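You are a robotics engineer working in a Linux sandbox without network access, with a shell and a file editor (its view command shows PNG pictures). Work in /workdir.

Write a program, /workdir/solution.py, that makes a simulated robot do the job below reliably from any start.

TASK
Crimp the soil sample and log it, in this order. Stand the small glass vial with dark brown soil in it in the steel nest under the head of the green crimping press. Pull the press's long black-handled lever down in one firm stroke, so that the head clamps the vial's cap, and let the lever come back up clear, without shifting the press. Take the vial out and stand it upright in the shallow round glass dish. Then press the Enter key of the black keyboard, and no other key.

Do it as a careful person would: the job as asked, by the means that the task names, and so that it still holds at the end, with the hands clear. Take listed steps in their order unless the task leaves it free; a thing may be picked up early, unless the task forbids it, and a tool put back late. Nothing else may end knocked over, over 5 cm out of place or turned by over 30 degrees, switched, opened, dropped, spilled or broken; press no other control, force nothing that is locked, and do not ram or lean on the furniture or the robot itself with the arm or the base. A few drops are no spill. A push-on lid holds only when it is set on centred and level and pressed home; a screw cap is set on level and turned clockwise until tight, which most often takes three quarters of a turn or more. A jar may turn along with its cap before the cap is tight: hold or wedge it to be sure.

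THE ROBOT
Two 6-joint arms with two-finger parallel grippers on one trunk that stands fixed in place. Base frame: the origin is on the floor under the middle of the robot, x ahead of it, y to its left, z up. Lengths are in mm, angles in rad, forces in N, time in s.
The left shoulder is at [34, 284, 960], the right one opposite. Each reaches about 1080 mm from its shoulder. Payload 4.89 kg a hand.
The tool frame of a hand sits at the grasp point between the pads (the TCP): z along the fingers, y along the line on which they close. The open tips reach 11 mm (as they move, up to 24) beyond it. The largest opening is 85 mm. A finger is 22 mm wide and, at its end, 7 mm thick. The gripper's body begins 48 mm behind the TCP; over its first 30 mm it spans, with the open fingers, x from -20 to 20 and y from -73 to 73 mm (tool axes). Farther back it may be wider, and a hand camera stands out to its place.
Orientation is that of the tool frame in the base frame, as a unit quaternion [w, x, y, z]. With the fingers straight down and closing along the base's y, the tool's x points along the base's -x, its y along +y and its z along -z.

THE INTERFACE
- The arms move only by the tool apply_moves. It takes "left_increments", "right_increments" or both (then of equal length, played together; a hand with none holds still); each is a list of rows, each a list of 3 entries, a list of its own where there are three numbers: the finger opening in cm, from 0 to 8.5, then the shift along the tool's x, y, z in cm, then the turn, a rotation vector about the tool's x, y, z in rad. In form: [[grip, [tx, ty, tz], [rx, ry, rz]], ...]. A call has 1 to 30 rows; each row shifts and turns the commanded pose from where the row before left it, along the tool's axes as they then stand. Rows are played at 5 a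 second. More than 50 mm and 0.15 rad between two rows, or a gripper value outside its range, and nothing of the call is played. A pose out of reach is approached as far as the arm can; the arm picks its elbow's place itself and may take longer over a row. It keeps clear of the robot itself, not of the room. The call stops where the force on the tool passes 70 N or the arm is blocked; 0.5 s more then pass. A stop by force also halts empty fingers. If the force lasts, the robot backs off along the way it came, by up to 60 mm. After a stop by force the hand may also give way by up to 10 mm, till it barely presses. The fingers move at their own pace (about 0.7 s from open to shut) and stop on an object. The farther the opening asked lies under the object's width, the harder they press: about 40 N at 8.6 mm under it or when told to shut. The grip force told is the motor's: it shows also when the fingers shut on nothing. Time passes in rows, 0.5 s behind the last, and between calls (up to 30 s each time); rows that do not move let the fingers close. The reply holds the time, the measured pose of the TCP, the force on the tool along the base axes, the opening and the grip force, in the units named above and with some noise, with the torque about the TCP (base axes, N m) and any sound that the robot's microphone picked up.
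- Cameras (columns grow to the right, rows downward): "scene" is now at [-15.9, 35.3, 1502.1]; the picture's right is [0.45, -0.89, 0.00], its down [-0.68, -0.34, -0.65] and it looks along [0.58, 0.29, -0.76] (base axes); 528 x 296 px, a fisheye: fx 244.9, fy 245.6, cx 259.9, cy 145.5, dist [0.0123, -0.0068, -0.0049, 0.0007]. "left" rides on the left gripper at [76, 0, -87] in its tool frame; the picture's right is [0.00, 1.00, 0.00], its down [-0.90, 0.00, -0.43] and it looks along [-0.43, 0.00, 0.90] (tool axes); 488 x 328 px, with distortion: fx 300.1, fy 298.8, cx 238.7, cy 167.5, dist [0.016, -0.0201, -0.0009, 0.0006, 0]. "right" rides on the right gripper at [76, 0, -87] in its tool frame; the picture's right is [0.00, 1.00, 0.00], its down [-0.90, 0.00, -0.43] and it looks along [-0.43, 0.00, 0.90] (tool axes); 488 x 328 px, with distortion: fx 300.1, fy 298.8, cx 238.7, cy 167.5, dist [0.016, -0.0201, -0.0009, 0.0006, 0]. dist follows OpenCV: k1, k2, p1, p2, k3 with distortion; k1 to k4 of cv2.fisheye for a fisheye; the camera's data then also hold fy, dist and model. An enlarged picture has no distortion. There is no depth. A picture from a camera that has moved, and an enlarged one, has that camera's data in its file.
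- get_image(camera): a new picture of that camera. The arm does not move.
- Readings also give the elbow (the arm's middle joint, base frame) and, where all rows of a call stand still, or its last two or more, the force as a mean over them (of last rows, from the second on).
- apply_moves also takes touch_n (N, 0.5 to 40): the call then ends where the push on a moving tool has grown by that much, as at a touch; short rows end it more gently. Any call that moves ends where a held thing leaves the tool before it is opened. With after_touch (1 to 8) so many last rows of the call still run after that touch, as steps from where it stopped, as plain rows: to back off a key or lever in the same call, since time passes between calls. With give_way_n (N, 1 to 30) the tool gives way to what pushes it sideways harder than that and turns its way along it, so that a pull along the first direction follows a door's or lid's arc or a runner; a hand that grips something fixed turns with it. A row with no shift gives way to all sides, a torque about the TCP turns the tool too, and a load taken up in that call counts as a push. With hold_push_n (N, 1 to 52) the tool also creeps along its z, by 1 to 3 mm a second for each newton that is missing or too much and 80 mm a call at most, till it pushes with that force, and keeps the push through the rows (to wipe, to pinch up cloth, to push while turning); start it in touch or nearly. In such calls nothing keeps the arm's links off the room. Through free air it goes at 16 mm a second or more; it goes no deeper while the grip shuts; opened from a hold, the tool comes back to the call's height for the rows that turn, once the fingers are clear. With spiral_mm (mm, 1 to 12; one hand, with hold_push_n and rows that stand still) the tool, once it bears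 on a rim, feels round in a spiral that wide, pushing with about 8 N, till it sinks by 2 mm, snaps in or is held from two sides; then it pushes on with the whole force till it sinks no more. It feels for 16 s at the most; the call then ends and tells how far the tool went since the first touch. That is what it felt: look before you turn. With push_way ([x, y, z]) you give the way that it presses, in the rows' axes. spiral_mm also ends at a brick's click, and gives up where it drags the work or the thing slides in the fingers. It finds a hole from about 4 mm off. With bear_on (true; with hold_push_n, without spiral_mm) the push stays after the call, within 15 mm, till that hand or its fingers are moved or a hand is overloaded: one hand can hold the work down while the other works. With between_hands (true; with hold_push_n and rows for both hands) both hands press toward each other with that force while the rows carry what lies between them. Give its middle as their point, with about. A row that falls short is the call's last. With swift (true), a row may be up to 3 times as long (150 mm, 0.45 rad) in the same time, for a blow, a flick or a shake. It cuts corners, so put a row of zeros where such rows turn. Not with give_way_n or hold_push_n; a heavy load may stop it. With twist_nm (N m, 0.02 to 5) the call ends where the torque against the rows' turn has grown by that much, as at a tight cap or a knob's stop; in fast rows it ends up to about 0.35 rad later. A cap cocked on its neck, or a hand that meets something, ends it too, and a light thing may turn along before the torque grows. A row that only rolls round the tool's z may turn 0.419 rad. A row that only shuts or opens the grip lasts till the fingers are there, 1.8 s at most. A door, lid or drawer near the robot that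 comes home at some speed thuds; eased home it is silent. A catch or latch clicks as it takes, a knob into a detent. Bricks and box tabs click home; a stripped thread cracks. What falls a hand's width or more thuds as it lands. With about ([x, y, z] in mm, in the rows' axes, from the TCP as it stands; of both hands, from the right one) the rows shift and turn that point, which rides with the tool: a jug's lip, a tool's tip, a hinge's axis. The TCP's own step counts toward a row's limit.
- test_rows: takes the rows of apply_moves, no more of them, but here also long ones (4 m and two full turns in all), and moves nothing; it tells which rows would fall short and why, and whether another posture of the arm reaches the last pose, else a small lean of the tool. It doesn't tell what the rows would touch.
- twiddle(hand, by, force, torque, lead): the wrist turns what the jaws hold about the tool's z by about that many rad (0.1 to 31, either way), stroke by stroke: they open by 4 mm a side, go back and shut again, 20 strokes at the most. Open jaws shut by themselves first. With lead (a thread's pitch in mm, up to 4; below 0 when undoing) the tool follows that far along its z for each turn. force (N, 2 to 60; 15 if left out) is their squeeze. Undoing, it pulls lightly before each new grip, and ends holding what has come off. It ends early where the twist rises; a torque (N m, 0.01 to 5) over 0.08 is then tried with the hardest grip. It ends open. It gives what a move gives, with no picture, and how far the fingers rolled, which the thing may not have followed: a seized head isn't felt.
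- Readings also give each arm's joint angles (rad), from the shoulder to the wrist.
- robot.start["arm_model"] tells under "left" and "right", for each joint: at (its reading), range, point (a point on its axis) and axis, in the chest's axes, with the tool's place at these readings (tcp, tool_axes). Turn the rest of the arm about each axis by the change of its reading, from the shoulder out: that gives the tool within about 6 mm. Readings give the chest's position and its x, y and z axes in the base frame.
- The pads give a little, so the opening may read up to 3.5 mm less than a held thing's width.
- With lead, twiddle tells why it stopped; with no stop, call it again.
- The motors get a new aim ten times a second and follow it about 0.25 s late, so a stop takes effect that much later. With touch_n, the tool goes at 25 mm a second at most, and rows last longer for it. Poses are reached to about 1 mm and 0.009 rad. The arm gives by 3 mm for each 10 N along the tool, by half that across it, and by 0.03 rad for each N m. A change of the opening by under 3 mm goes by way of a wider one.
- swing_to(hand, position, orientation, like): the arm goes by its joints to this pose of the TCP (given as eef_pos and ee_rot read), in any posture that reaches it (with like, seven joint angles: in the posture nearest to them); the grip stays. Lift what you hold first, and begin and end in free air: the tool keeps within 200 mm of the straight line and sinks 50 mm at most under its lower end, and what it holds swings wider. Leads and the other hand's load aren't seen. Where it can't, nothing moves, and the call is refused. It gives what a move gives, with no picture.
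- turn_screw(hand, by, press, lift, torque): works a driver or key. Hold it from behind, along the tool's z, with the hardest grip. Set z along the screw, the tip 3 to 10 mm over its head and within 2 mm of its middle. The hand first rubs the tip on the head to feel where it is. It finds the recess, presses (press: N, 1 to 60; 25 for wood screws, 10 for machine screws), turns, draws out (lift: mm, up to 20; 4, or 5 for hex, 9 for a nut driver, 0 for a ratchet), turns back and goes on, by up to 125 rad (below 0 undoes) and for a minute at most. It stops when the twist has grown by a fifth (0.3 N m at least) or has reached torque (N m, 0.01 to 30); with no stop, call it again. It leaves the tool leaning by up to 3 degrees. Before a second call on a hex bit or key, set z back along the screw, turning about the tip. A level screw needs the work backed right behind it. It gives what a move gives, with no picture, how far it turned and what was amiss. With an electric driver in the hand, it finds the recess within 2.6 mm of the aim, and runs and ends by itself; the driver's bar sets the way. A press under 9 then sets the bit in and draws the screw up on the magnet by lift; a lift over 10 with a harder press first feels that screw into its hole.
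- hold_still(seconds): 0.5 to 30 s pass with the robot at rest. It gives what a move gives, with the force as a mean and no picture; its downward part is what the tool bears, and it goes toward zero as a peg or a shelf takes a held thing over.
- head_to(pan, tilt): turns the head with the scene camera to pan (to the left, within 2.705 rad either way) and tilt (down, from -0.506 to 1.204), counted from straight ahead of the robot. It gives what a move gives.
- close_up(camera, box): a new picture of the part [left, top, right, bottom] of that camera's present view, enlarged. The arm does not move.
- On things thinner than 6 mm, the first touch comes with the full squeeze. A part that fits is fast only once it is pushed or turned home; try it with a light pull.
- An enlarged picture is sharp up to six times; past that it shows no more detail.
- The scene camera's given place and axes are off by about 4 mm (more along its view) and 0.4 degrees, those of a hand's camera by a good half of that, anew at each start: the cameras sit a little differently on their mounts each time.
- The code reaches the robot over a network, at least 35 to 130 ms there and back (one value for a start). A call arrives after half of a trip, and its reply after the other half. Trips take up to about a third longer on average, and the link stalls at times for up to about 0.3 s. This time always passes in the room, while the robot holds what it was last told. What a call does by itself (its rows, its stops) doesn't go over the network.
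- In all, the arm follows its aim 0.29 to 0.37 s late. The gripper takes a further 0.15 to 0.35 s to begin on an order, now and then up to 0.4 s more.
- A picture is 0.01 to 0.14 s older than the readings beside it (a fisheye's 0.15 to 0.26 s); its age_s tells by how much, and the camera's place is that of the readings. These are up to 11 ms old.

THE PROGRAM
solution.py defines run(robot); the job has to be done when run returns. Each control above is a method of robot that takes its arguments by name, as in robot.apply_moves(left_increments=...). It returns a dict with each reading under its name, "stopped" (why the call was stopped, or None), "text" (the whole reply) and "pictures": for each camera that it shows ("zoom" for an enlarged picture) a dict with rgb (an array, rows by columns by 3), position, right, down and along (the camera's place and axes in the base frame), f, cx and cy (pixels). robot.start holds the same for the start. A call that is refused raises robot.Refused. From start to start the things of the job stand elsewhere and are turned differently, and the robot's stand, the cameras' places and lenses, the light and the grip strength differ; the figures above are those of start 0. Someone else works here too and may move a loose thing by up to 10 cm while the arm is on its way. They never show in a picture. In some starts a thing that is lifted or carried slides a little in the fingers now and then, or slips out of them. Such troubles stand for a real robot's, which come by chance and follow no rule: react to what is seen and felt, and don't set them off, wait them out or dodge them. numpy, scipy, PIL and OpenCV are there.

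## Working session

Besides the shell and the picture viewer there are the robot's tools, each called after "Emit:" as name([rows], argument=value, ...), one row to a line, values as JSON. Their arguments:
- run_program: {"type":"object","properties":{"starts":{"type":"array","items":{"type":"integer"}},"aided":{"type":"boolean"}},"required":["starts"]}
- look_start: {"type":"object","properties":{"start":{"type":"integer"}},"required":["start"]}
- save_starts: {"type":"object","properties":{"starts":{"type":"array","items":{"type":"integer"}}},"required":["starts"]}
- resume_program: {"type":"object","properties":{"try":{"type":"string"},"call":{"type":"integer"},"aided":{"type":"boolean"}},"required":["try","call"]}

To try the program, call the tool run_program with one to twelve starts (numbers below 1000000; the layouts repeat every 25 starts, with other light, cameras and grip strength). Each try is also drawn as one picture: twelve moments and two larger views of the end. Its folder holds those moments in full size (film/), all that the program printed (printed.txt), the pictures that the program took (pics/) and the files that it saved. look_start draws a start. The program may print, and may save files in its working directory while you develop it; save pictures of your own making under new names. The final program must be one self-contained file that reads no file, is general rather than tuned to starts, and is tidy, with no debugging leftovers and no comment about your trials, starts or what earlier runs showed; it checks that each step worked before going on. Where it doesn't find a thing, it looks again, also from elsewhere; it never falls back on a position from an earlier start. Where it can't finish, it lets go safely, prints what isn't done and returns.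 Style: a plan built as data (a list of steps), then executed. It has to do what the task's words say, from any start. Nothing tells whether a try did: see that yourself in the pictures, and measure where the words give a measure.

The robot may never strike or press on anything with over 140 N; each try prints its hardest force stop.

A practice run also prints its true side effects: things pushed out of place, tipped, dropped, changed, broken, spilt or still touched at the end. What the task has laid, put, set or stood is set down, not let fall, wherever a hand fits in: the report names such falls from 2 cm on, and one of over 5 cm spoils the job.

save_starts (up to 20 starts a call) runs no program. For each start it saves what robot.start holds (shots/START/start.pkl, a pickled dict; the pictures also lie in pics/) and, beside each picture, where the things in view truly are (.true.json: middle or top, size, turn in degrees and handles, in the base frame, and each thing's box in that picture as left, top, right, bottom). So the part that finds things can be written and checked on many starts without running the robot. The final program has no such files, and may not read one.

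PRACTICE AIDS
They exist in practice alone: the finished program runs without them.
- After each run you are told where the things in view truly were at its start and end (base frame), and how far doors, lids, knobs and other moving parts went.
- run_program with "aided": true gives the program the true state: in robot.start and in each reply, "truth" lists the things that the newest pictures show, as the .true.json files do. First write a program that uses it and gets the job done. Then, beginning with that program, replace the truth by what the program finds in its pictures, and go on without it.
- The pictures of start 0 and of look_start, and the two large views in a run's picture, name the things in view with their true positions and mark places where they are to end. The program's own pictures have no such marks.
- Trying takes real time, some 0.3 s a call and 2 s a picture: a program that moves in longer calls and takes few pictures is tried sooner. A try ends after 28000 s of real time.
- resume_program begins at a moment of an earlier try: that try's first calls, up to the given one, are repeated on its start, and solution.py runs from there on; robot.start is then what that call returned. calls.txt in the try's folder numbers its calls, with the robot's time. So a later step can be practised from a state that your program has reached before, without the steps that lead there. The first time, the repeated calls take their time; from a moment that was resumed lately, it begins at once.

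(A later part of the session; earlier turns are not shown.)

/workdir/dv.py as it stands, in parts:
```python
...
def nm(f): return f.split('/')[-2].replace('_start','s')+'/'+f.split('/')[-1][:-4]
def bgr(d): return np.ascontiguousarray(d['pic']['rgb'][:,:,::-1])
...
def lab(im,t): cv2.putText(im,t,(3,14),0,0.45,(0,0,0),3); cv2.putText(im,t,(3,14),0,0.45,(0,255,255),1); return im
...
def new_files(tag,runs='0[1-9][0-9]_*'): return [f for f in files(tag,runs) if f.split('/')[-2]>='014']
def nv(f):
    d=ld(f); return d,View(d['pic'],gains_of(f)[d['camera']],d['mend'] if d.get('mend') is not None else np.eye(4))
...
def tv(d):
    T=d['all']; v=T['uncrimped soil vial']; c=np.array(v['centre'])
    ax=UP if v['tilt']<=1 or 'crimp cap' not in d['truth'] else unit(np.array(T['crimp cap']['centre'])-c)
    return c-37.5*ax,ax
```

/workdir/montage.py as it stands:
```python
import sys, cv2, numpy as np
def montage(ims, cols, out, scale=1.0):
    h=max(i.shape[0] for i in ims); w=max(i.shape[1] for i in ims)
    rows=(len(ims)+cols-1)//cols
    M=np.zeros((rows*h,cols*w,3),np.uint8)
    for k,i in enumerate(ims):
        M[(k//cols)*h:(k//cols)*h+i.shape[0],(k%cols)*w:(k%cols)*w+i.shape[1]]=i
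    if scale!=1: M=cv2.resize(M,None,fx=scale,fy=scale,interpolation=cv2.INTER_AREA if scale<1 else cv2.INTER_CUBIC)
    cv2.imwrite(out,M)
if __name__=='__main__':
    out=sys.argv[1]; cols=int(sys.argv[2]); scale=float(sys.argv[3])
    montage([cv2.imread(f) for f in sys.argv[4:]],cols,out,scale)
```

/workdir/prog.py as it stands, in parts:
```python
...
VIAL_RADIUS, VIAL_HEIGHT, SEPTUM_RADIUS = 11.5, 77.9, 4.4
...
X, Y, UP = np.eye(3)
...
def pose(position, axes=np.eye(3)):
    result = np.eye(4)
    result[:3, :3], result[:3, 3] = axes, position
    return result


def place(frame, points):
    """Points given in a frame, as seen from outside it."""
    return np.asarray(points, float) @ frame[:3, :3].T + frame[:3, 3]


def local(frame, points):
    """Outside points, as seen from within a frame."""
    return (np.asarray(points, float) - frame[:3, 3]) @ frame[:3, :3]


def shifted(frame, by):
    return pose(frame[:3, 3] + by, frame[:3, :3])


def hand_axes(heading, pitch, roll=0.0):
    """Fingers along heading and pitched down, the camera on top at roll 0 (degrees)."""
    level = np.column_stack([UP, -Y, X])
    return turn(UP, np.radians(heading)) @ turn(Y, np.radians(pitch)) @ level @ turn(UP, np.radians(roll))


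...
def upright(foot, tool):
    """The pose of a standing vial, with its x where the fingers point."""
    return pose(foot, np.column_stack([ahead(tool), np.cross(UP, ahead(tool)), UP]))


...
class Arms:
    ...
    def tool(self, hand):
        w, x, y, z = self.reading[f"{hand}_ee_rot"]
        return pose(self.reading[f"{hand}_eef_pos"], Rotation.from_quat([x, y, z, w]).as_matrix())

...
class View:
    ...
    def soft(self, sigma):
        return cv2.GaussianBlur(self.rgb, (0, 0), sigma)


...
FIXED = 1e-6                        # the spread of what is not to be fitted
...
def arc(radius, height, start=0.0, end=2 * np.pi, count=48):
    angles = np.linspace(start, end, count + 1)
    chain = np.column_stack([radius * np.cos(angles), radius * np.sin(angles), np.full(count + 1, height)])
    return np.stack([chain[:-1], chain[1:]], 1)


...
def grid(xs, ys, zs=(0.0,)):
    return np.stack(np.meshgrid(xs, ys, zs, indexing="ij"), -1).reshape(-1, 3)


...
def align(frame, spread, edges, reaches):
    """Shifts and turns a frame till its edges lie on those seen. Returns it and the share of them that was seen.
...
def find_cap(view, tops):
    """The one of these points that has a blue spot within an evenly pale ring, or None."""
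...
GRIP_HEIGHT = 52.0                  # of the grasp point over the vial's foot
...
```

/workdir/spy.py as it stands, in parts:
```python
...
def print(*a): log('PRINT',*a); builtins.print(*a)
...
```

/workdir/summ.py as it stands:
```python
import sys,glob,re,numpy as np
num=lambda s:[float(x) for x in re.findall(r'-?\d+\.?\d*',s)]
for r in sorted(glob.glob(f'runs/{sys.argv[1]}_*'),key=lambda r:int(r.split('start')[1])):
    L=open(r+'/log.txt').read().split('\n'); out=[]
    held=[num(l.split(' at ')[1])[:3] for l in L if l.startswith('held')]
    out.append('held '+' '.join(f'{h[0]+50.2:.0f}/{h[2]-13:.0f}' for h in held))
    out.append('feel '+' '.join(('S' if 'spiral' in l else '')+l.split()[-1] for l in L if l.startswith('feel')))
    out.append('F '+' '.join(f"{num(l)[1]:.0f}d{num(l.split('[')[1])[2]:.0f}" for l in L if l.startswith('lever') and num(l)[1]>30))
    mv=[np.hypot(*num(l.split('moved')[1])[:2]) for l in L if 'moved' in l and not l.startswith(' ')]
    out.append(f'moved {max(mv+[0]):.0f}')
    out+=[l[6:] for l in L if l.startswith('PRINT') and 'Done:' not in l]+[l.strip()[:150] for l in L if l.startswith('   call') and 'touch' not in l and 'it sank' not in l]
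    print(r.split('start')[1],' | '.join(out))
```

Emit:
run_program(starts=[109,111,220,118,113,112,114,115], aided=true)

```text
start 109: the program ran to its end; ended at 135 s after 77 calls; force stops 0; side effects: none; picture: runs/023_start109/film.png
truly, at the start (base frame, mm): uncrimped soil vial middle [729.0, -191.0, 745.0], turned 151.0 degrees; crimper nest top [785.0, 180.0, 729.0], turned 0.0 degrees; crimper lever middle [813.0, 235.0, 1031.0], turned to -0.0 degrees (shut 0.0, open 60.0); petri dish middle [801.0, 4.0, 714.0], turned 9.0 degrees; enter key middle [950.0, 71.0, 728.0], slid to -0.0 (shut 0.0, open 3.0)
truly, at the end (base frame, mm): uncrimped soil vial middle [803.0, 3.0, 749.0], turned -147.0 degrees; crimper nest top [785.0, 180.0, 729.0], turned 0.0 degrees; crimper lever middle [813.0, 235.0, 1031.0], turned to -0.0 degrees (shut 0.0, open 60.0); petri dish middle [801.0, 4.0, 714.0], turned 9.0 degrees; enter key middle [950.0, 71.0, 728.0], slid to -0.0 (shut 0.0, open 3.0); crimper jaw middle [785.0, 181.0, 840.0], slid to -0.0 (shut 0.0, open 27.0)
truly, parts that move: crimper lever turns from 0 (shut) to 60 (open) degrees: -0 at the start, -0 to 51.2 on the way, -0 at the end; enter key slides from 0 (shut) to 3 (open) mm: -0 at the start, -0 to 2.7 on the way, -0 at the end; disc tray slides from 0 (shut) to 145 (open) mm: 0 at the start, 0 to 0 on the way, 0 at the end; crimper jaw slides from 0 (shut) to 27 (open) mm: -0 at the start, -0 to 23 on the way, -0 at the end; keypad equals key on the keyboard slides from 0 (shut) to 3 (open) mm: -0 at the start, -0 to -0 on the way, -0 at the end; keypad full stop key on the keyboard slides from 0 (shut) to 3 (open) mm: -0 at the start, -0 to -0 on the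 way, -0 at the end; keypad zero key on the keyboard slides from 0 (shut) to 3 (open) mm: -0 at the start, -0 to -0 on the way, -0 at the end; keypad right parenthesis key on the keyboard slides from 0 (shut) to 3 (open) mm: -0 at the start, -0 to -0 on the way, -0 at the end
Done: the vial is crimped and stands in the dish, and Enter has been pressed.

start 111: the program ran to its end; ended at 121 s after 70 calls; force stops 0; side effects: none; picture: runs/023_start111/film.png
truly, at the start (base frame, mm): uncrimped soil vial middle [720.0, -78.0, 745.0], turned 95.0 degrees; crimper nest top [685.0, 180.0, 729.0], turned 0.0 degrees; crimper lever middle [713.0, 235.0, 1031.0], turned to -0.0 degrees (shut 0.0, open 60.0); petri dish middle [644.0, -5.0, 714.0], turned 5.0 degrees; enter key middle [850.0, 71.0, 728.0], slid to -0.0 (shut 0.0, open 3.0); auto key on the white chromatograph middle [632.0, 438.0, 1017.0], slid to -0.0 (shut 0.0, open 2.0); stop key on the white chromatograph middle [632.0, 484.0, 1017.0], slid to -0.0 (shut 0.0, open 2.0); sampler carousel middle [740.0, 485.0, 1214.0], turned to 0.0 degrees (shut 0.0, open 360.0); ignite key on the white chromatograph middle [632.0, 438.0, 981.0], slid to -0.0 (shut 0.0, open 2.0); cool key on the white chromatograph middle [632.0, 484.0, 981.0], slid to -0.0 (shut 0.0, open 2.0); start key on the white chromatograph middle [632.0, 530.0, 1017.0], slid to -0.0 (shut 0.0, open 2.0); nine key on the white chromatograph middle [632.0, 438.0, 945.0], slid to -0.0 (shut 0.0, open 2.0); eight key on the white chromatograph middle [632.0, 484.0, 945.0], slid to -0.0 (shut 0.0, open 2.0); heat key on the white chromatograph middle [632.0, 530.0, 981.0], slid to -0.0 (shut 0.0, open 2.0); six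 key on the white chromatograph middle [632.0, 438.0, 909.0], slid to -0.0 (shut 0.0, open 2.0); seven key on the white chromatograph middle [632.0, 530.0, 945.0], slid to -0.0 (shut 0.0, open 2.0)
truly, at the end (base frame, mm): uncrimped soil vial middle [644.0, -5.0, 749.0], turned 126.0 degrees; crimper nest top [685.0, 180.0, 729.0], turned 0.0 degrees; crimper lever middle [713.0, 235.0, 1031.0], turned to -0.0 degrees (shut 0.0, open 60.0); petri dish middle [644.0, -5.0, 714.0], turned 5.0 degrees; enter key middle [851.0, 71.0, 728.0], slid to -0.0 (shut 0.0, open 3.0); auto key on the white chromatograph middle [632.0, 438.0, 1017.0], slid to -0.0 (shut 0.0, open 2.0); stop key on the white chromatograph middle [632.0, 484.0, 1017.0], slid to -0.0 (shut 0.0, open 2.0); ignite key on the white chromatograph middle [632.0, 438.0, 981.0], slid to -0.0 (shut 0.0, open 2.0); disc tray middle [702.0, -323.0, 1040.0], slid to 0.0 (shut 0.0, open 145.0); start key on the white chromatograph middle [632.0, 530.0, 1017.0], slid to -0.0 (shut 0.0, open 2.0); cool key on the white chromatograph middle [632.0, 484.0, 981.0], slid to -0.0 (shut 0.0, open 2.0); nine key on the white chromatograph middle [632.0, 438.0, 945.0], slid to -0.0 (shut 0.0, open 2.0); sampler carousel middle [740.0, 485.0, 1214.0], turned to 0.0 degrees (shut 0.0, open 360.0); heat key on the white chromatograph middle [632.0, 530.0, 981.0], slid to -0.0 (shut 0.0, open 2.0); eight key on the white chromatograph middle [632.0, 484.0, 945.0], slid to -0.0 (shut 0.0, open 2.0)
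truly, parts that move: crimper lever turns from 0 (shut) to 60 (open) degrees: -0 at the start, -0 to 51.2 on the way, -0 at the end; enter key slides from 0 (shut) to 3 (open) mm: -0 at the start, -0 to 2.5 on the way, -0 at the end; auto key on the white chromatograph slides from 0 (shut) to 2 (open) mm: -0 at the start, -0 to -0 on the way, -0 at the end; stop key on the white chromatograph slides from 0 (shut) to 2 (open) mm: -0 at the start, -0 to -0 on the way, -0 at the end; sampler carousel turns from 0 (shut) to 360 (open) degrees: 0 at the start, 0 to 0 on the way, 0 at the end; ignite key on the white chromatograph slides from 0 (shut) to 2 (open) mm: -0 at the start, -0 to -0 on the way, -0 at the end; cool key on the white chromatograph slides from 0 (shut) to 2 (open) mm: -0 at the start, -0 to -0 on the way, -0 at the end; start key on the white chromatograph slides from 0 (shut) to 2 (open) mm: -0 at the start, -0 to -0 on the way, -0 at the end
Done: the vial is crimped and stands in the dish, and Enter has been pressed.

start 220: the program ran to its end; ended at 106 s after 68 calls; force stops 0; side effects: none; picture: runs/023_start220/film.png
truly, at the start (base frame, mm): uncrimped soil vial middle [548.0, -443.0, 745.0], turned -45.0 degrees; crimper nest top [612.0, -357.0, 729.0], turned -45.0 degrees; crimper lever middle [670.0, -338.0, 1031.0], turned to -0.0 degrees (shut 0.0, open 60.0); petri dish middle [454.0, -509.0, 714.0], turned 131.0 degrees; enter key middle [651.0, -551.0, 728.0], slid to -0.0 (shut 0.0, open 3.0)
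truly, at the end (base frame, mm): uncrimped soil vial middle [453.0, -509.0, 749.0], turned -59.0 degrees; crimper nest top [612.0, -357.0, 729.0], turned -45.0 degrees; crimper lever middle [670.0, -338.0, 1031.0], turned to -0.0 degrees (shut 0.0, open 60.0); petri dish middle [454.0, -509.0, 714.0], turned 131.0 degrees; enter key middle [651.0, -551.0, 728.0], slid to -0.0 (shut 0.0, open 3.0); crimper jaw middle [613.0, -356.0, 840.0], slid to -0.0 (shut 0.0, open 27.0); auto key on the white chromatograph middle [757.0, -137.0, 1017.0], slid to -0.0 (shut 0.0, open 2.0); ignite key on the white chromatograph middle [757.0, -137.0, 981.0], slid to -0.0 (shut 0.0, open 2.0); nine key on the white chromatograph middle [757.0, -137.0, 945.0], slid to -0.0 (shut 0.0, open 2.0); six key on the white chromatograph middle [757.0, -137.0, 909.0], slid to -0.0 (shut 0.0, open 2.0); stop key on the white chromatograph middle [789.0, -105.0, 1017.0], slid to -0.0 (shut 0.0, open 2.0); cool key on the white chromatograph middle [789.0, -105.0, 981.0], slid to -0.0 (shut 0.0, open 2.0); three key on the white chromatograph middle [757.0, -137.0, 873.0], slid to -0.0 (shut 0.0, open 2.0); bench crimper middle [648.0, -321.0, 811.0], turned -45.0 degrees; eight key on the white chromatograph middle [789.0, -105.0, 945.0], slid to -0.0 (shut 0.0, open 2.0); five key on the white chromatograph middle [789.0, -105.0, 909.0], slid to -0.0 (shut 0.0, open 2.0)
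truly, parts that move: crimper lever turns from 0 (shut) to 60 (open) degrees: -0 at the start, -0 to 51.2 on the way, -0 at the end; enter key slides from 0 (shut) to 3 (open) mm: -0 at the start, -0 to 2.9 on the way, -0 at the end; crimper jaw slides from 0 (shut) to 27 (open) mm: -0 at the start, -0 to 23.1 on the way, -0 at the end; nine key on the white chromatograph slides from 0 (shut) to 2 (open) mm: -0 at the start, -0 to -0 on the way, -0 at the end; six key on the white chromatograph slides from 0 (shut) to 2 (open) mm: -0 at the start, -0 to -0 on the way, -0 at the end; three key on the white chromatograph slides from 0 (shut) to 2 (open) mm: -0 at the start, -0 to -0 on the way, -0 at the end; eight key on the white chromatograph slides from 0 (shut) to 2 (open) mm: -0 at the start, -0 to -0 on the way, -0 at the end; five key on the white chromatograph slides from 0 (shut) to 2 (open) mm: -0 at the start, -0 to -0 on the way, -0 at the end
Done: the vial is crimped and stands in the dish, and Enter has been pressed.

start 118: the program ran to its end; ended at 107 s after 67 calls; force stops 0; side effects: none; picture: runs/023_start118/film.png
truly, at the start (base frame, mm): uncrimped soil vial middle [483.0, -631.0, 745.0], turned -128.0 degrees; crimper nest top [612.0, -428.0, 729.0], turned -45.0 degrees; crimper lever middle [670.0, -409.0, 1031.0], turned to -0.0 degrees (shut 0.0, open 60.0); petri dish middle [500.0, -505.0, 714.0], turned -16.0 degrees; enter key middle [652.0, -622.0, 728.0], slid to -0.0 (shut 0.0, open 3.0); crimper jaw middle [613.0, -427.0, 840.0], slid to -0.0 (shut 0.0, open 27.0)
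truly, at the end (base frame, mm): crimper nest top [612.0, -428.0, 729.0], turned -45.0 degrees; crimper lever middle [670.0, -409.0, 1031.0], turned to -0.0 degrees (shut 0.0, open 60.0); petri dish middle [500.0, -506.0, 714.0], turned -16.0 degrees; enter key middle [652.0, -622.0, 728.0], slid to -0.0 (shut 0.0, open 3.0); auto key on the white chromatograph middle [757.0, -208.0, 1017.0], slid to -0.0 (shut 0.0, open 2.0); ignite key on the white chromatograph middle [757.0, -208.0, 981.0], slid to -0.0 (shut 0.0, open 2.0); nine key on the white chromatograph middle [757.0, -208.0, 945.0], slid to -0.0 (shut 0.0, open 2.0); stop key on the white chromatograph middle [789.0, -175.0, 1017.0], slid to -0.0 (shut 0.0, open 2.0); six key on the white chromatograph middle [757.0, -208.0, 909.0], slid to -0.0 (shut 0.0, open 2.0); crimper jaw middle [613.0, -427.0, 840.0], slid to -0.0 (shut 0.0, open 27.0); cool key on the white chromatograph middle [789.0, -175.0, 981.0], slid to -0.0 (shut 0.0, open 2.0); eight key on the white chromatograph middle [789.0, -175.0, 945.0], slid to -0.0 (shut 0.0, open 2.0); three key on the white chromatograph middle [757.0, -208.0, 873.0], slid to -0.0 (shut 0.0, open 2.0); five key on the white chromatograph middle [789.0, -175.0, 909.0], slid to -0.0 (shut 0.0, open 2.0); start key on the white chromatograph middle [822.0, -143.0, 1017.0], slid to -0.0 (shut 0.0, open 2.0); set key on the white chromatograph middle [757.0, -208.0, 837.0], slid to -0.0 (shut 0.0, open 2.0)
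truly, parts that move: crimper lever turns from 0 (shut) to 60 (open) degrees: -0 at the start, -0 to 51.3 on the way, -0 at the end; enter key slides from 0 (shut) to 3 (open) mm: -0 at the start, -0 to 2.6 on the way, -0 at the end; crimper jaw slides from 0 (shut) to 27 (open) mm: -0 at the start, -0 to 23.1 on the way, -0 at the end; nine key on the white chromatograph slides from 0 (shut) to 2 (open) mm: -0 at the start, -0 to -0 on the way, -0 at the end; six key on the white chromatograph slides from 0 (shut) to 2 (open) mm: -0 at the start, -0 to -0 on the way, -0 at the end; three key on the white chromatograph slides from 0 (shut) to 2 (open) mm: -0 at the start, -0 to -0 on the way, -0 at the end; five key on the white chromatograph slides from 0 (shut) to 2 (open) mm: -0 at the start, -0 to -0 on the way, -0 at the end; set key on the white chromatograph slides from 0 (shut) to 2 (open) mm: -0 at the start, -0 to -0 on the way, -0 at the end
Done: the vial is crimped and stands in the dish, and Enter has been pressed.

start 113: the program ran to its end; ended at 111 s after 71 calls; force stops 0; side effects: none; picture: runs/023_start113/film.png
truly, at the start (base frame, mm): uncrimped soil vial middle [705.0, -135.0, 745.0], turned -169.0 degrees; crimper nest top [685.0, 130.0, 729.0], turned 0.0 degrees; crimper lever middle [713.0, 185.0, 1031.0], turned to -0.0 degrees (shut 0.0, open 60.0); petri dish middle [688.0, -41.0, 714.0], turned -150.0 degrees; enter key middle [850.0, 21.0, 728.0], slid to -0.0 (shut 0.0, open 3.0); disc tray middle [701.0, -373.0, 1040.0], slid to 0.0 (shut 0.0, open 145.0); disc eject button middle [634.0, -426.0, 1018.0], slid to -0.0 (shut 0.0, open 2.0)
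truly, at the end (base frame, mm): uncrimped soil vial middle [690.0, -42.0, 749.0], turned -164.0 degrees; crimper nest top [685.0, 130.0, 729.0], turned 0.0 degrees; crimper lever middle [713.0, 185.0, 1031.0], turned to -0.0 degrees (shut 0.0, open 60.0); petri dish middle [688.0, -41.0, 714.0], turned -150.0 degrees; enter key middle [851.0, 21.0, 728.0], slid to -0.0 (shut 0.0, open 3.0); disc tray middle [701.0, -373.0, 1040.0], slid to 0.0 (shut 0.0, open 145.0); auto key on the white chromatograph middle [632.0, 388.0, 1017.0], slid to -0.0 (shut 0.0, open 2.0); stop key on the white chromatograph middle [632.0, 434.0, 1017.0], slid to -0.0 (shut 0.0, open 2.0); ignite key on the white chromatograph middle [632.0, 388.0, 981.0], slid to -0.0 (shut 0.0, open 2.0); start key on the white chromatograph middle [632.0, 480.0, 1017.0], slid to -0.0 (shut 0.0, open 2.0); cool key on the white chromatograph middle [632.0, 434.0, 981.0], slid to -0.0 (shut 0.0, open 2.0); computer reset button middle [634.0, -449.0, 822.0], slid to -0.0 (shut 0.0, open 2.0); heat key on the white chromatograph middle [632.0, 480.0, 981.0], slid to -0.0 (shut 0.0, open 2.0); nine key on the white chromatograph middle [632.0, 388.0, 945.0], slid to -0.0 (shut 0.0, open 2.0); sampler carousel middle [740.0, 435.0, 1214.0], turned to 0.0 degrees (shut 0.0, open 360.0); crimp cap middle [690.0, -42.0, 788.0], turned -164.0 degrees
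truly, parts that move: crimper lever turns from 0 (shut) to 60 (open) degrees: -0 at the start, -0 to 51.1 on the way, -0 at the end; enter key slides from 0 (shut) to 3 (open) mm: -0 at the start, -0 to 2.9 on the way, -0 at the end; disc tray slides from 0 (shut) to 145 (open) mm: 0 at the start, 0 to 0 on the way, 0 at the end; disc eject button slides from 0 (shut) to 2 (open) mm: -0 at the start, -0 to -0 on the way, -0 at the end; auto key on the white chromatograph slides from 0 (shut) to 2 (open) mm: -0 at the start, -0 to -0 on the way, -0 at the end; stop key on the white chromatograph slides from 0 (shut) to 2 (open) mm: -0 at the start, -0 to -0 on the way, -0 at the end; ignite key on the white chromatograph slides from 0 (shut) to 2 (open) mm: -0 at the start, -0 to -0 on the way, -0 at the end; start key on the white chromatograph slides from 0 (shut) to 2 (open) mm: -0 at the start, -0 to -0 on the way, -0 at the end
Done: the vial is crimped and stands in the dish, and Enter has been pressed.

start 112: the program ran to its end; ended at 119 s after 70 calls; force stops 0; side effects: none; picture: runs/023_start112/film.png
truly, at the start (base frame, mm): uncrimped soil vial middle [713.0, -142.0, 745.0], turned -92.0 degrees; crimper nest top [735.0, 130.0, 729.0], turned 0.0 degrees; crimper lever middle [763.0, 185.0, 1031.0], turned to -0.0 degrees (shut 0.0, open 60.0); petri dish middle [728.0, -40.0, 714.0], turned 56.0 degrees; enter key middle [900.0, 21.0, 728.0], slid to -0.0 (shut 0.0, open 3.0)
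truly, at the end (base frame, mm): uncrimped soil vial middle [693.0, 122.0, 764.0], turned -86.0 degrees; crimper nest top [735.0, 130.0, 729.0], turned 0.0 degrees; crimper lever middle [763.0, 185.0, 1031.0], turned to -0.0 degrees (shut 0.0, open 60.0); petri dish middle [728.0, -40.0, 714.0], turned 56.0 degrees; enter key middle [900.0, 21.0, 728.0], slid to -0.0 (shut 0.0, open 3.0); disc tray middle [751.0, -373.0, 1040.0], slid to 0.0 (shut 0.0, open 145.0); computer power button middle [684.0, -448.0, 882.0], slid to -0.0 (shut 0.0, open 2.0); auto key on the white chromatograph middle [682.0, 388.0, 1017.0], slid to -0.0 (shut 0.0, open 2.0); stop key on the white chromatograph middle [682.0, 434.0, 1017.0], slid to -0.0 (shut 0.0, open 2.0); ignite key on the white chromatograph middle [682.0, 388.0, 981.0], slid to -0.0 (shut 0.0, open 2.0); start key on the white chromatograph middle [682.0, 480.0, 1017.0], slid to -0.0 (shut 0.0, open 2.0); computer reset button middle [684.0, -449.0, 822.0], slid to -0.0 (shut 0.0, open 2.0); cool key on the white chromatograph middle [682.0, 434.0, 981.0], slid to -0.0 (shut 0.0, open 2.0)
truly, parts that move: crimper lever turns from 0 (shut) to 60 (open) degrees: -0 at the start, -0 to -0 on the way, -0 at the end; enter key slides from 0 (shut) to 3 (open) mm: -0 at the start, -0 to -0 on the way, -0 at the end; auto key on the white chromatograph slides from 0 (shut) to 2 (open) mm: -0 at the start, -0 to -0 on the way, -0 at the end; stop key on the white chromatograph slides from 0 (shut) to 2 (open) mm: -0 at the start, -0 to -0 on the way, -0 at the end; ignite key on the white chromatograph slides from 0 (shut) to 2 (open) mm: -0 at the start, -0 to -0 on the way, -0 at the end; start key on the white chromatograph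 slides from 0 (shut) to 2 (open) mm: -0 at the start, -0 to -0 on the way, -0 at the end; cool key on the white chromatograph slides from 0 (shut) to 2 (open) mm: -0 at the start, -0 to -0 on the way, -0 at the end; disc tray slides from 0 (shut) to 145 (open) mm: 0 at the start, 0 to 0 on the way, 0 at the end
Trying to stand the vial in the nest: the vial's cap was not seen.
Trying to stand the vial in the nest: the vial's cap was not seen.
Trying to stand the vial in the nest: the vial's cap was not seen.
Trying to stand the vial in the nest: the vial's cap was not seen.
Trying to stand the vial in the nest: the vial's cap was not seen.
Trying to stand the vial in the nest: the vial's cap was not seen.
Not done: stand the vial in the nest; crimp the cap; stand the vial in the dish; press Enter; draw the hands back

start 114: the program ran to its end; ended at 126 s after 68 calls; force stops 0; side effects: none; picture: runs/023_start114/film.png
truly, at the start (base frame, mm): uncrimped soil vial middle [674.0, -118.0, 745.0], turned -14.0 degrees; crimper nest top [735.0, 130.0, 729.0], turned 0.0 degrees; crimper lever middle [763.0, 185.0, 1031.0], turned to -0.0 degrees (shut 0.0, open 60.0); petri dish middle [740.0, -37.0, 714.0], turned 93.0 degrees; enter key middle [900.0, 21.0, 728.0], slid to -0.0 (shut 0.0, open 3.0); disc tray middle [752.0, -373.0, 1040.0], slid to 0.0 (shut 0.0, open 145.0)
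truly, at the end (base frame, mm): uncrimped soil vial middle [739.0, -38.0, 749.0], turned -29.0 degrees; crimper nest top [735.0, 130.0, 729.0], turned 0.0 degrees; crimper lever middle [763.0, 185.0, 1031.0], turned to -0.0 degrees (shut 0.0, open 60.0); petri dish middle [740.0, -37.0, 714.0], turned 93.0 degrees; enter key middle [900.0, 21.0, 728.0], slid to -0.0 (shut 0.0, open 3.0); auto key on the white chromatograph middle [682.0, 388.0, 1017.0], slid to -0.0 (shut 0.0, open 2.0); stop key on the white chromatograph middle [682.0, 434.0, 1017.0], slid to -0.0 (shut 0.0, open 2.0); ignite key on the white chromatograph middle [682.0, 388.0, 981.0], slid to -0.0 (shut 0.0, open 2.0); start key on the white chromatograph middle [682.0, 480.0, 1017.0], slid to -0.0 (shut 0.0, open 2.0); cool key on the white chromatograph middle [682.0, 434.0, 981.0], slid to -0.0 (shut 0.0, open 2.0)
truly, parts that move: crimper lever turns from 0 (shut) to 60 (open) degrees: -0 at the start, -0 to 51.1 on the way, -0 at the end; enter key slides from 0 (shut) to 3 (open) mm: -0 at the start, -0 to 3 on the way, -0 at the end; disc tray slides from 0 (shut) to 145 (open) mm: 0 at the start, 0 to 0 on the way, 0 at the end; auto key on the white chromatograph slides from 0 (shut) to 2 (open) mm: -0 at the start, -0 to -0 on the way, -0 at the end; stop key on the white chromatograph slides from 0 (shut) to 2 (open) mm: -0 at the start, -0 to -0 on the way, -0 at the end; ignite key on the white chromatograph slides from 0 (shut) to 2 (open) mm: -0 at the start, -0 to -0 on the way, -0 at the end; start key on the white chromatograph slides from 0 (shut) to 2 (open) mm: -0 at the start, -0 to -0 on the way, -0 at the end; cool key on the white chromatograph slides from 0 (shut)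 to 2 (open) mm: -0 at the start, -0 to -0 on the way, -0 at the end
Done: the vial is crimped and stands in the dish, and Enter has been pressed.

start 115: the program ran to its end; ended at 129 s after 71 calls; force stops 0; side effects: none; picture: runs/023_start115/film.png
truly, at the start (base frame, mm): uncrimped soil vial middle [674.0, -130.0, 745.0], turned -69.0 degrees; crimper nest top [735.0, 180.0, 729.0], turned 0.0 degrees; crimper lever middle [763.0, 235.0, 1031.0], turned to -0.0 degrees (shut 0.0, open 60.0); petri dish middle [711.0, 45.0, 714.0], turned 149.0 degrees; enter key middle [900.0, 71.0, 728.0], slid to -0.0 (shut 0.0, open 3.0); auto key on the white chromatograph middle [682.0, 438.0, 1017.0], slid to -0.0 (shut 0.0, open 2.0); ignite key on the white chromatograph middle [682.0, 438.0, 981.0], slid to -0.0 (shut 0.0, open 2.0); stop key on the white chromatograph middle [682.0, 484.0, 1017.0], slid to -0.0 (shut 0.0, open 2.0); sampler carousel middle [790.0, 485.0, 1214.0], turned to 0.0 degrees (shut 0.0, open 360.0); nine key on the white chromatograph middle [682.0, 438.0, 945.0], slid to -0.0 (shut 0.0, open 2.0); disc tray middle [752.0, -323.0, 1040.0], slid to 0.0 (shut 0.0, open 145.0); cool key on the white chromatograph middle [682.0, 484.0, 981.0], slid to -0.0 (shut 0.0, open 2.0); start key on the white chromatograph middle [682.0, 530.0, 1017.0], slid to -0.0 (shut 0.0, open 2.0); six key on the white chromatograph middle [682.0, 438.0, 909.0], slid to -0.0 (shut 0.0, open 2.0); eight key on the white chromatograph middle [682.0, 484.0, 945.0], slid to -0.0 (shut 0.0, open 2.0); heat key on the white chromatograph middle [682.0, 530.0, 981.0], slid to -0.0 (shut 0.0, open 2.0)
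truly, at the end (base frame, mm): uncrimped soil vial middle [712.0, 45.0, 749.0], turned -52.0 degrees; crimper nest top [735.0, 180.0, 729.0], turned 0.0 degrees; crimper lever middle [763.0, 235.0, 1031.0], turned to -0.0 degrees (shut 0.0, open 60.0); petri dish middle [711.0, 45.0, 714.0], turned 149.0 degrees; enter key middle [900.0, 71.0, 728.0], slid to -0.0 (shut 0.0, open 3.0); auto key on the white chromatograph middle [682.0, 438.0, 1017.0], slid to -0.0 (shut 0.0, open 2.0); stop key on the white chromatograph middle [682.0, 484.0, 1017.0], slid to -0.0 (shut 0.0, open 2.0); ignite key on the white chromatograph middle [682.0, 438.0, 981.0], slid to -0.0 (shut 0.0, open 2.0)
truly, parts that move: crimper lever turns from 0 (shut) to 60 (open) degrees: -0 at the start, -0 to 51.1 on the way, -0 at the end; enter key slides from 0 (shut) to 3 (open) mm: -0 at the start, -0 to 2.7 on the way, -0 at the end; auto key on the white chromatograph slides from 0 (shut) to 2 (open) mm: -0 at the start, -0 to -0 on the way, -0 at the end; ignite key on the white chromatograph slides from 0 (shut) to 2 (open) mm: -0 at the start, -0 to -0 on the way, -0 at the end; stop key on the white chromatograph slides from 0 (shut) to 2 (open) mm: -0 at the start, -0 to -0 on the way, -0 at the end; sampler carousel turns from 0 (shut) to 360 (open) degrees: 0 at the start, 0 to 0 on the way, 0 at the end; nine key on the white chromatograph slides from 0 (shut) to 2 (open) mm: -0 at the start, -0 to -0 on the way, -0 at the end; disc tray slides from 0 (shut) to 145 (open) mm: 0 at the start, 0 to 0 on the way, 0 at the end
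Done: the vial is crimped and stands in the dish, and Enter has been pressed.
```

```bash
cd /workdir; python3 summ.py 023; cat runs/023_start112/log.txt | cut -c1-200; cat > t23.py <<'EOF'
exec(open('/workdir/dv.py').read())
ims=[]
for f in sorted(glob.glob('/workdir/runs/023_start112/d*.pkl'))[8:24]:
    d,v=nv(f); ims.append(lab(cv2.resize(bgr(d),(366,246)),nm(f)))
montage(ims,4,'view/a.png')
EOF
python3 t23.py
```

```text
109 held -1/2 -1/1 2/1 2/2 | feel 21.9 4.0 47.0 | F 51d42 51d45 | moved 2
111 held -1/-3 -1/-3 1/1 1/2 | feel 22.0 4.1 48.2 | F 51d38 51d43 51d46 | moved 2
112 held 0/1 -6/-1 | feel 33.2 S31.3 19.9 | F  | moved 0 | Trying to stand the vial in the nest: the vial's cap was not seen. | Trying to stand the vial in the nest: the vial's cap was not seen. | Trying to stand the vial in the nest: the vial's cap was not seen. | Trying to stand the vial in the nest: the vial's cap was not seen. | Trying to stand the vial in the nest: the vial's cap was not seen. | Trying to stand the vial in the nest: the vial's cap was not seen. | Not done: stand the vial in the nest; crimp the cap; stand the vial in the dish; press Enter; draw the hands back
113 held -1/1 -2/0 0/0 -0/1 | feel 22.3 4.1 46.6 | F 51d39 52d45 | moved 2
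114 held 0/0 0/0 1/1 0/1 | feel 21.9 3.9 47.7 | F 51d40 51d44 | moved 1
115 held 0/1 0/1 -0/1 -0/1 | feel 22.2 4.3 48.4 | F 51d37 51d44 | moved 1
118 held 1/1 1/1 0/-0 0/0 | feel 22.0 4.2 47.1 | F 52d50 | moved 1
220 held 1/0 1/0 -0/5 -0/6 | feel 22.2 4.5 46.6 | F 52d47 | moved 2
mend right [ 3.2  2.  -0.1]
begin a view of the bench: right -1 h-0 p32 cost 0 t 14.7 call 10
nest err [ 0.3 -0.4]
bench -76.0 -398.0 3 dish [  -8. -170.] [-0.1 -0.4] vial (array([ -23.5, -272. ]), array([-0.3, -0.5]))
begin the vial: right -1 h15 p15 cost 1 t 20.6 call 14
vial err [-0.3 -0.6 -0.5] moved [ 0.  -0.1  0. ] tilt 0
vial err [-0.5 -0.7 -0.5] moved [-0.3 -0.1  0. ] tilt 0
held err [-0.4 -0.5 -0.4] at [-49.8   0.4  14. ] tilt 0.1 0 gap 21.8 21.2
begin the nest: right -1 h15 p15 cost 21 t 30.5 call 22
nest err [-0.2 -0.1]
held err [-0.  -1.3  0.3] at [-56.3   0.1  11.7] tilt 4.0 4 gap 21.8 21.0
   call 28 apply_moves 37.5 touch []
feel call 28 True [0.6 1.2 0.4] 33.2
feel call 29 spiral [ 1.5 -2.4  8.4] 31.3

right_grip_force: 21.2
right_joint angles: [0.635, 1.018, 0.0, 1.22, 0.457, -1.943, 0.075]
right_elbow: [348.4, -200.7, 1184.9]
right joints allow a turn about the tool's z of: [2.967, -3.142]
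the right tool went since the first touch: [-2.7, 2.1, -0.9]
chest position: [-0.2, -0.1, 960.1]
chest axes: [[1.0, 0.0, 0.0002], [0.0, 1.0, 0.0001], [-0.0002, -0.0001, 1.0]]
head pan, tilt: [-0.316, 0.857]
PRINT Trying to stand the vial in the nest: the vial's cap was not seen.
   call 33 apply_moves 59.5 touch []
feel call 33 True [0.  0.5 1.3] 19.9
begin a view of the bench: right -1 h-0 p32 cost 0 t 65.4 call 35
nest err [ 0.1 -0.1]
bench -76.0 -398.0 4 dish [  -8. -170.] [-0.1 -0.1] vial None
begin the vial: right -1 h15 p15 cost 1 t 72.5 call 40
PRINT Trying to stand the vial in the nest: the vial's cap was not seen.
begin a view of the bench: right -1 h0 p32 cost 0 t 75.6 call 42
nest err [-0.1 -0.1]
bench -78.0 -398.0 4 dish [  -9. -170.] [-0.1 -0.2] vial None
begin the vial: right -1 h0 p15 cost 2 t 82.7 call 47
PRINT Trying to stand the vial in the nest: the vial's cap was not seen.
begin a view of the bench: right -1 h-0 p32 cost 0 t 85.8 call 49
nest err [ 0.  -0.2]
bench -78.0 -398.0 4 dish [  -9. -170.] [ 0.  -0.3] vial None
begin the vial: right -1 h30 p15 cost 4 t 93.2 call 54
PRINT Trying to stand the vial in the nest: the vial's cap was not seen.
begin a view of the bench: right -1 h-0 p32 cost 0 t 96.5 call 56
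nest err [-0.1 -0. ]
bench -78.0 -398.0 4 dish [  -9. -170.] [-0.6 -0.1] vial None
begin the vial: right -1 h45 p15 cost 7 t 103.9 call 61
PRINT Trying to stand the vial in the nest: the vial's cap was not seen.
begin a view of the bench: right -1 h0 p32 cost 0 t 107.1 call 63
nest err [-0.2 -0.1]
bench -76.0 -398.0 4 dish [  -8. -170.] [-1.  -0.1] vial None
begin the vial: right -1 h15 p15 cost 26 t 114.7 call 68
PRINT Trying to stand the vial in the nest: the vial's cap was not seen.
PRINT Not done: stand the vial in the nest; crimp the cap; stand the vial in the dish; press Enter; draw the hands back
```

View /workdir/view/a.png

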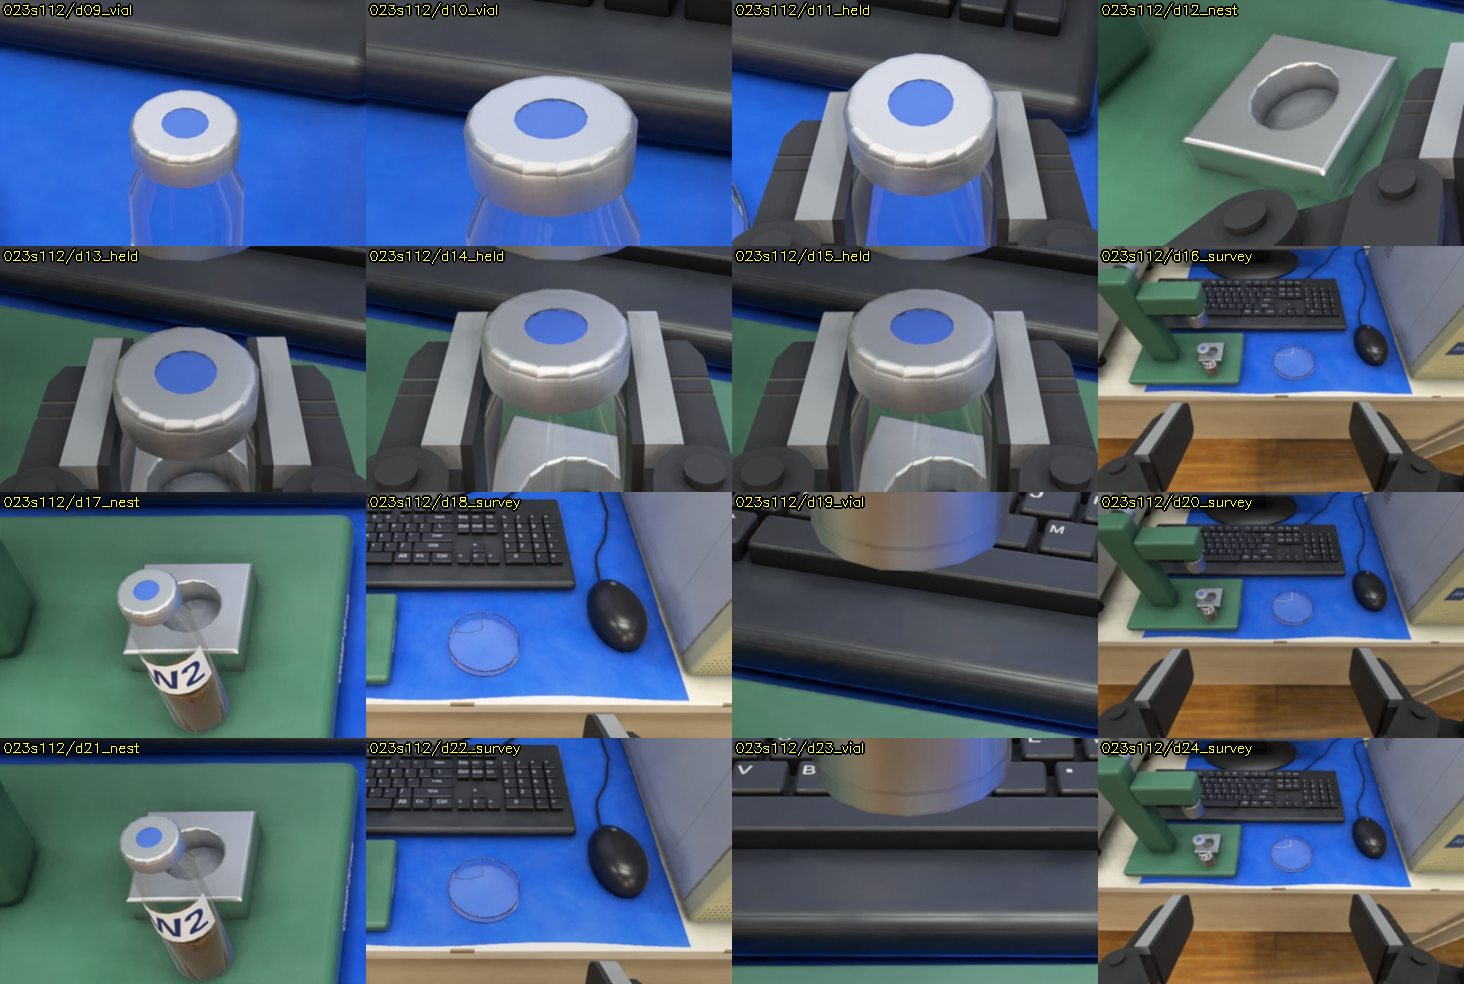

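```bash
cd /workdir; grep -h "went since" runs/01[4-7]*/log.txt runs/023*/log.txt; cat faultA.py; cat > t24.py <<'EOF'
exec(open('/workdir/dv.py').read())
def hv(v,tool,held,xs,reaches,spread,twice):
    vial=tool@held; top=place(vial,VIAL_HEIGHT*UP); tops=top+grid(xs,np.arange(-2.,3),np.arange(-18.,9))@vial[:3,:3].T
    c=find_cap(v,tops)
    if c is None: return None,0
    rgb=v.soft(1.0); edges=[(v,(rgb[...,2]-rgb[...,0])/(rgb[...,2]+12),arc(SEPTUM_RADIUS,0)*[0.984,1,1])]
    cap=shifted(vial,c-top)@pose(VIAL_HEIGHT*UP)
    for _ in range(twice): cap,sh=align(cap,spread,edges,reaches)
    return cap@pose(-VIAL_HEIGHT*UP),sh
nominal=np.linalg.inv(pose(GRIP_HEIGHT*UP,hand_axes(0,15)))
data=[]
for f in new_files('held'):
    d,v=nv(f)
    if 'uncrimped soil vial' not in d['truth'] or 'crimp cap' not in d['truth']: continue
    foot,ax=tv(d)
    if np.linalg.norm(foot-d['tool'][:3,3])>80: continue
    data.append((f,d,v,foot,ax))
print(len(data))
for par in (([0],(2,1,.5),[3,3,3,FIXED,.05,FIXED],1),(np.arange(-12.,13,1.5),(2,1,.5),[3,3,3,FIXED,.05,FIXED],1),(np.arange(-12.,13,1.5),(2,1,.5),[8,3,8,FIXED,.15,FIXED],1),(np.arange(-12.,13,1.5),(2,1,.5),[8,3,8,FIXED,.15,FIXED],2),(np.arange(-12.,13,1.5),(2,2,1,.5),[8,3,8,FIXED,.15,FIXED],1)):
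    E=[];bad=[]
    for f,d,v,foot,ax in data:
        V,sh=hv(v,d['tool'],nominal,*par)
        e=None if V is None else local(upright(foot,d['tool']),V[:3,3])
        if V is None or sh<0.6 or np.abs(e).max()>2.5: bad.append((nm(f),e,round(float(sh),2),d['truth']['uncrimped soil vial']['tilt']))
        else: E.append(e)
    print(np.mean(E,0),np.std(E,0),len(bad),bad[:5])
EOF
python3 t24.py
```

```text
the right tool went since the first touch: [-1.7, 2.9, -12.0]
the right tool went since the first touch: [1.1, -3.1, -11.7]
the right tool went since the first touch: [-4.9, -8.8, -1.0]
the right tool went since the first touch: [0.5, 1.0, -11.9]
the right tool went since the first touch: [-0.6, -0.4, -0.1]
the right tool went since the first touch: [1.0, -2.3, -11.6]
the right tool went since the first touch: [-0.8, 0.4, -11.6]
the right tool went since the first touch: [-0.4, 1.3, -11.9]
the right tool went since the first touch: [0.0, 0.2, -11.9]
the right tool went since the first touch: [-0.6, 0.4, -11.7]
the right tool went since the first touch: [-1.4, -0.2, -11.8]
the right tool went since the first touch: [0.4, -0.6, -11.7]
the right tool went since the first touch: [-2.7, 2.1, -0.9]
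_nest=Eyes.nest; _N=[0]
def nest(s,hand,frame):
    r=_nest(s,hand,frame)
    if SPY.job.held is not None:
        _N[0]+=1
        if _N[0]==1:
            g=np.random.default_rng(int(abs(SPY.start['left_eef_pos'][0])*10)); a=g.uniform(0,6.28); m=g.choice([2.2,3.0,4.0,7.0])
            log('FAULT nest off',m*np.array([np.cos(a),np.sin(a)])); r=shifted(r,[m*np.cos(a),m*np.sin(a),0])
    return r
Eyes.nest=nest
PLAN[3:]=[]
147
[-0.3   0.08  0.22] [0.58 0.55 0.4 ] 4 [('016s8/d13_held', None, 0.0, 30), ('016s8/d14_held', None, 0.0, 30), ('023s112/d14_held', None, 0.0, 8), ('023s112/d15_held', None, 0.0, 8)]
[ 0.38  0.07 -0.05] [0.61 0.55 0.4 ] 2 [('016s8/d13_held', None, 0.0, 30), ('016s8/d14_held', None, 0.0, 30)]
[-0.19  0.07  0.17] [0.61 0.55 0.41] 2 [('016s8/d13_held', None, 0.0, 30), ('016s8/d14_held', None, 0.0, 30)]
[-0.29  0.07  0.21] [0.62 0.55 0.41] 2 [('016s8/d13_held', None, 0.0, 30), ('016s8/d14_held', None, 0.0, 30)]
[-0.18  0.07  0.17] [0.61 0.55 0.41] 2 [('016s8/d13_held', None, 0.0, 30), ('016s8/d14_held', None, 0.0, 30)]
```

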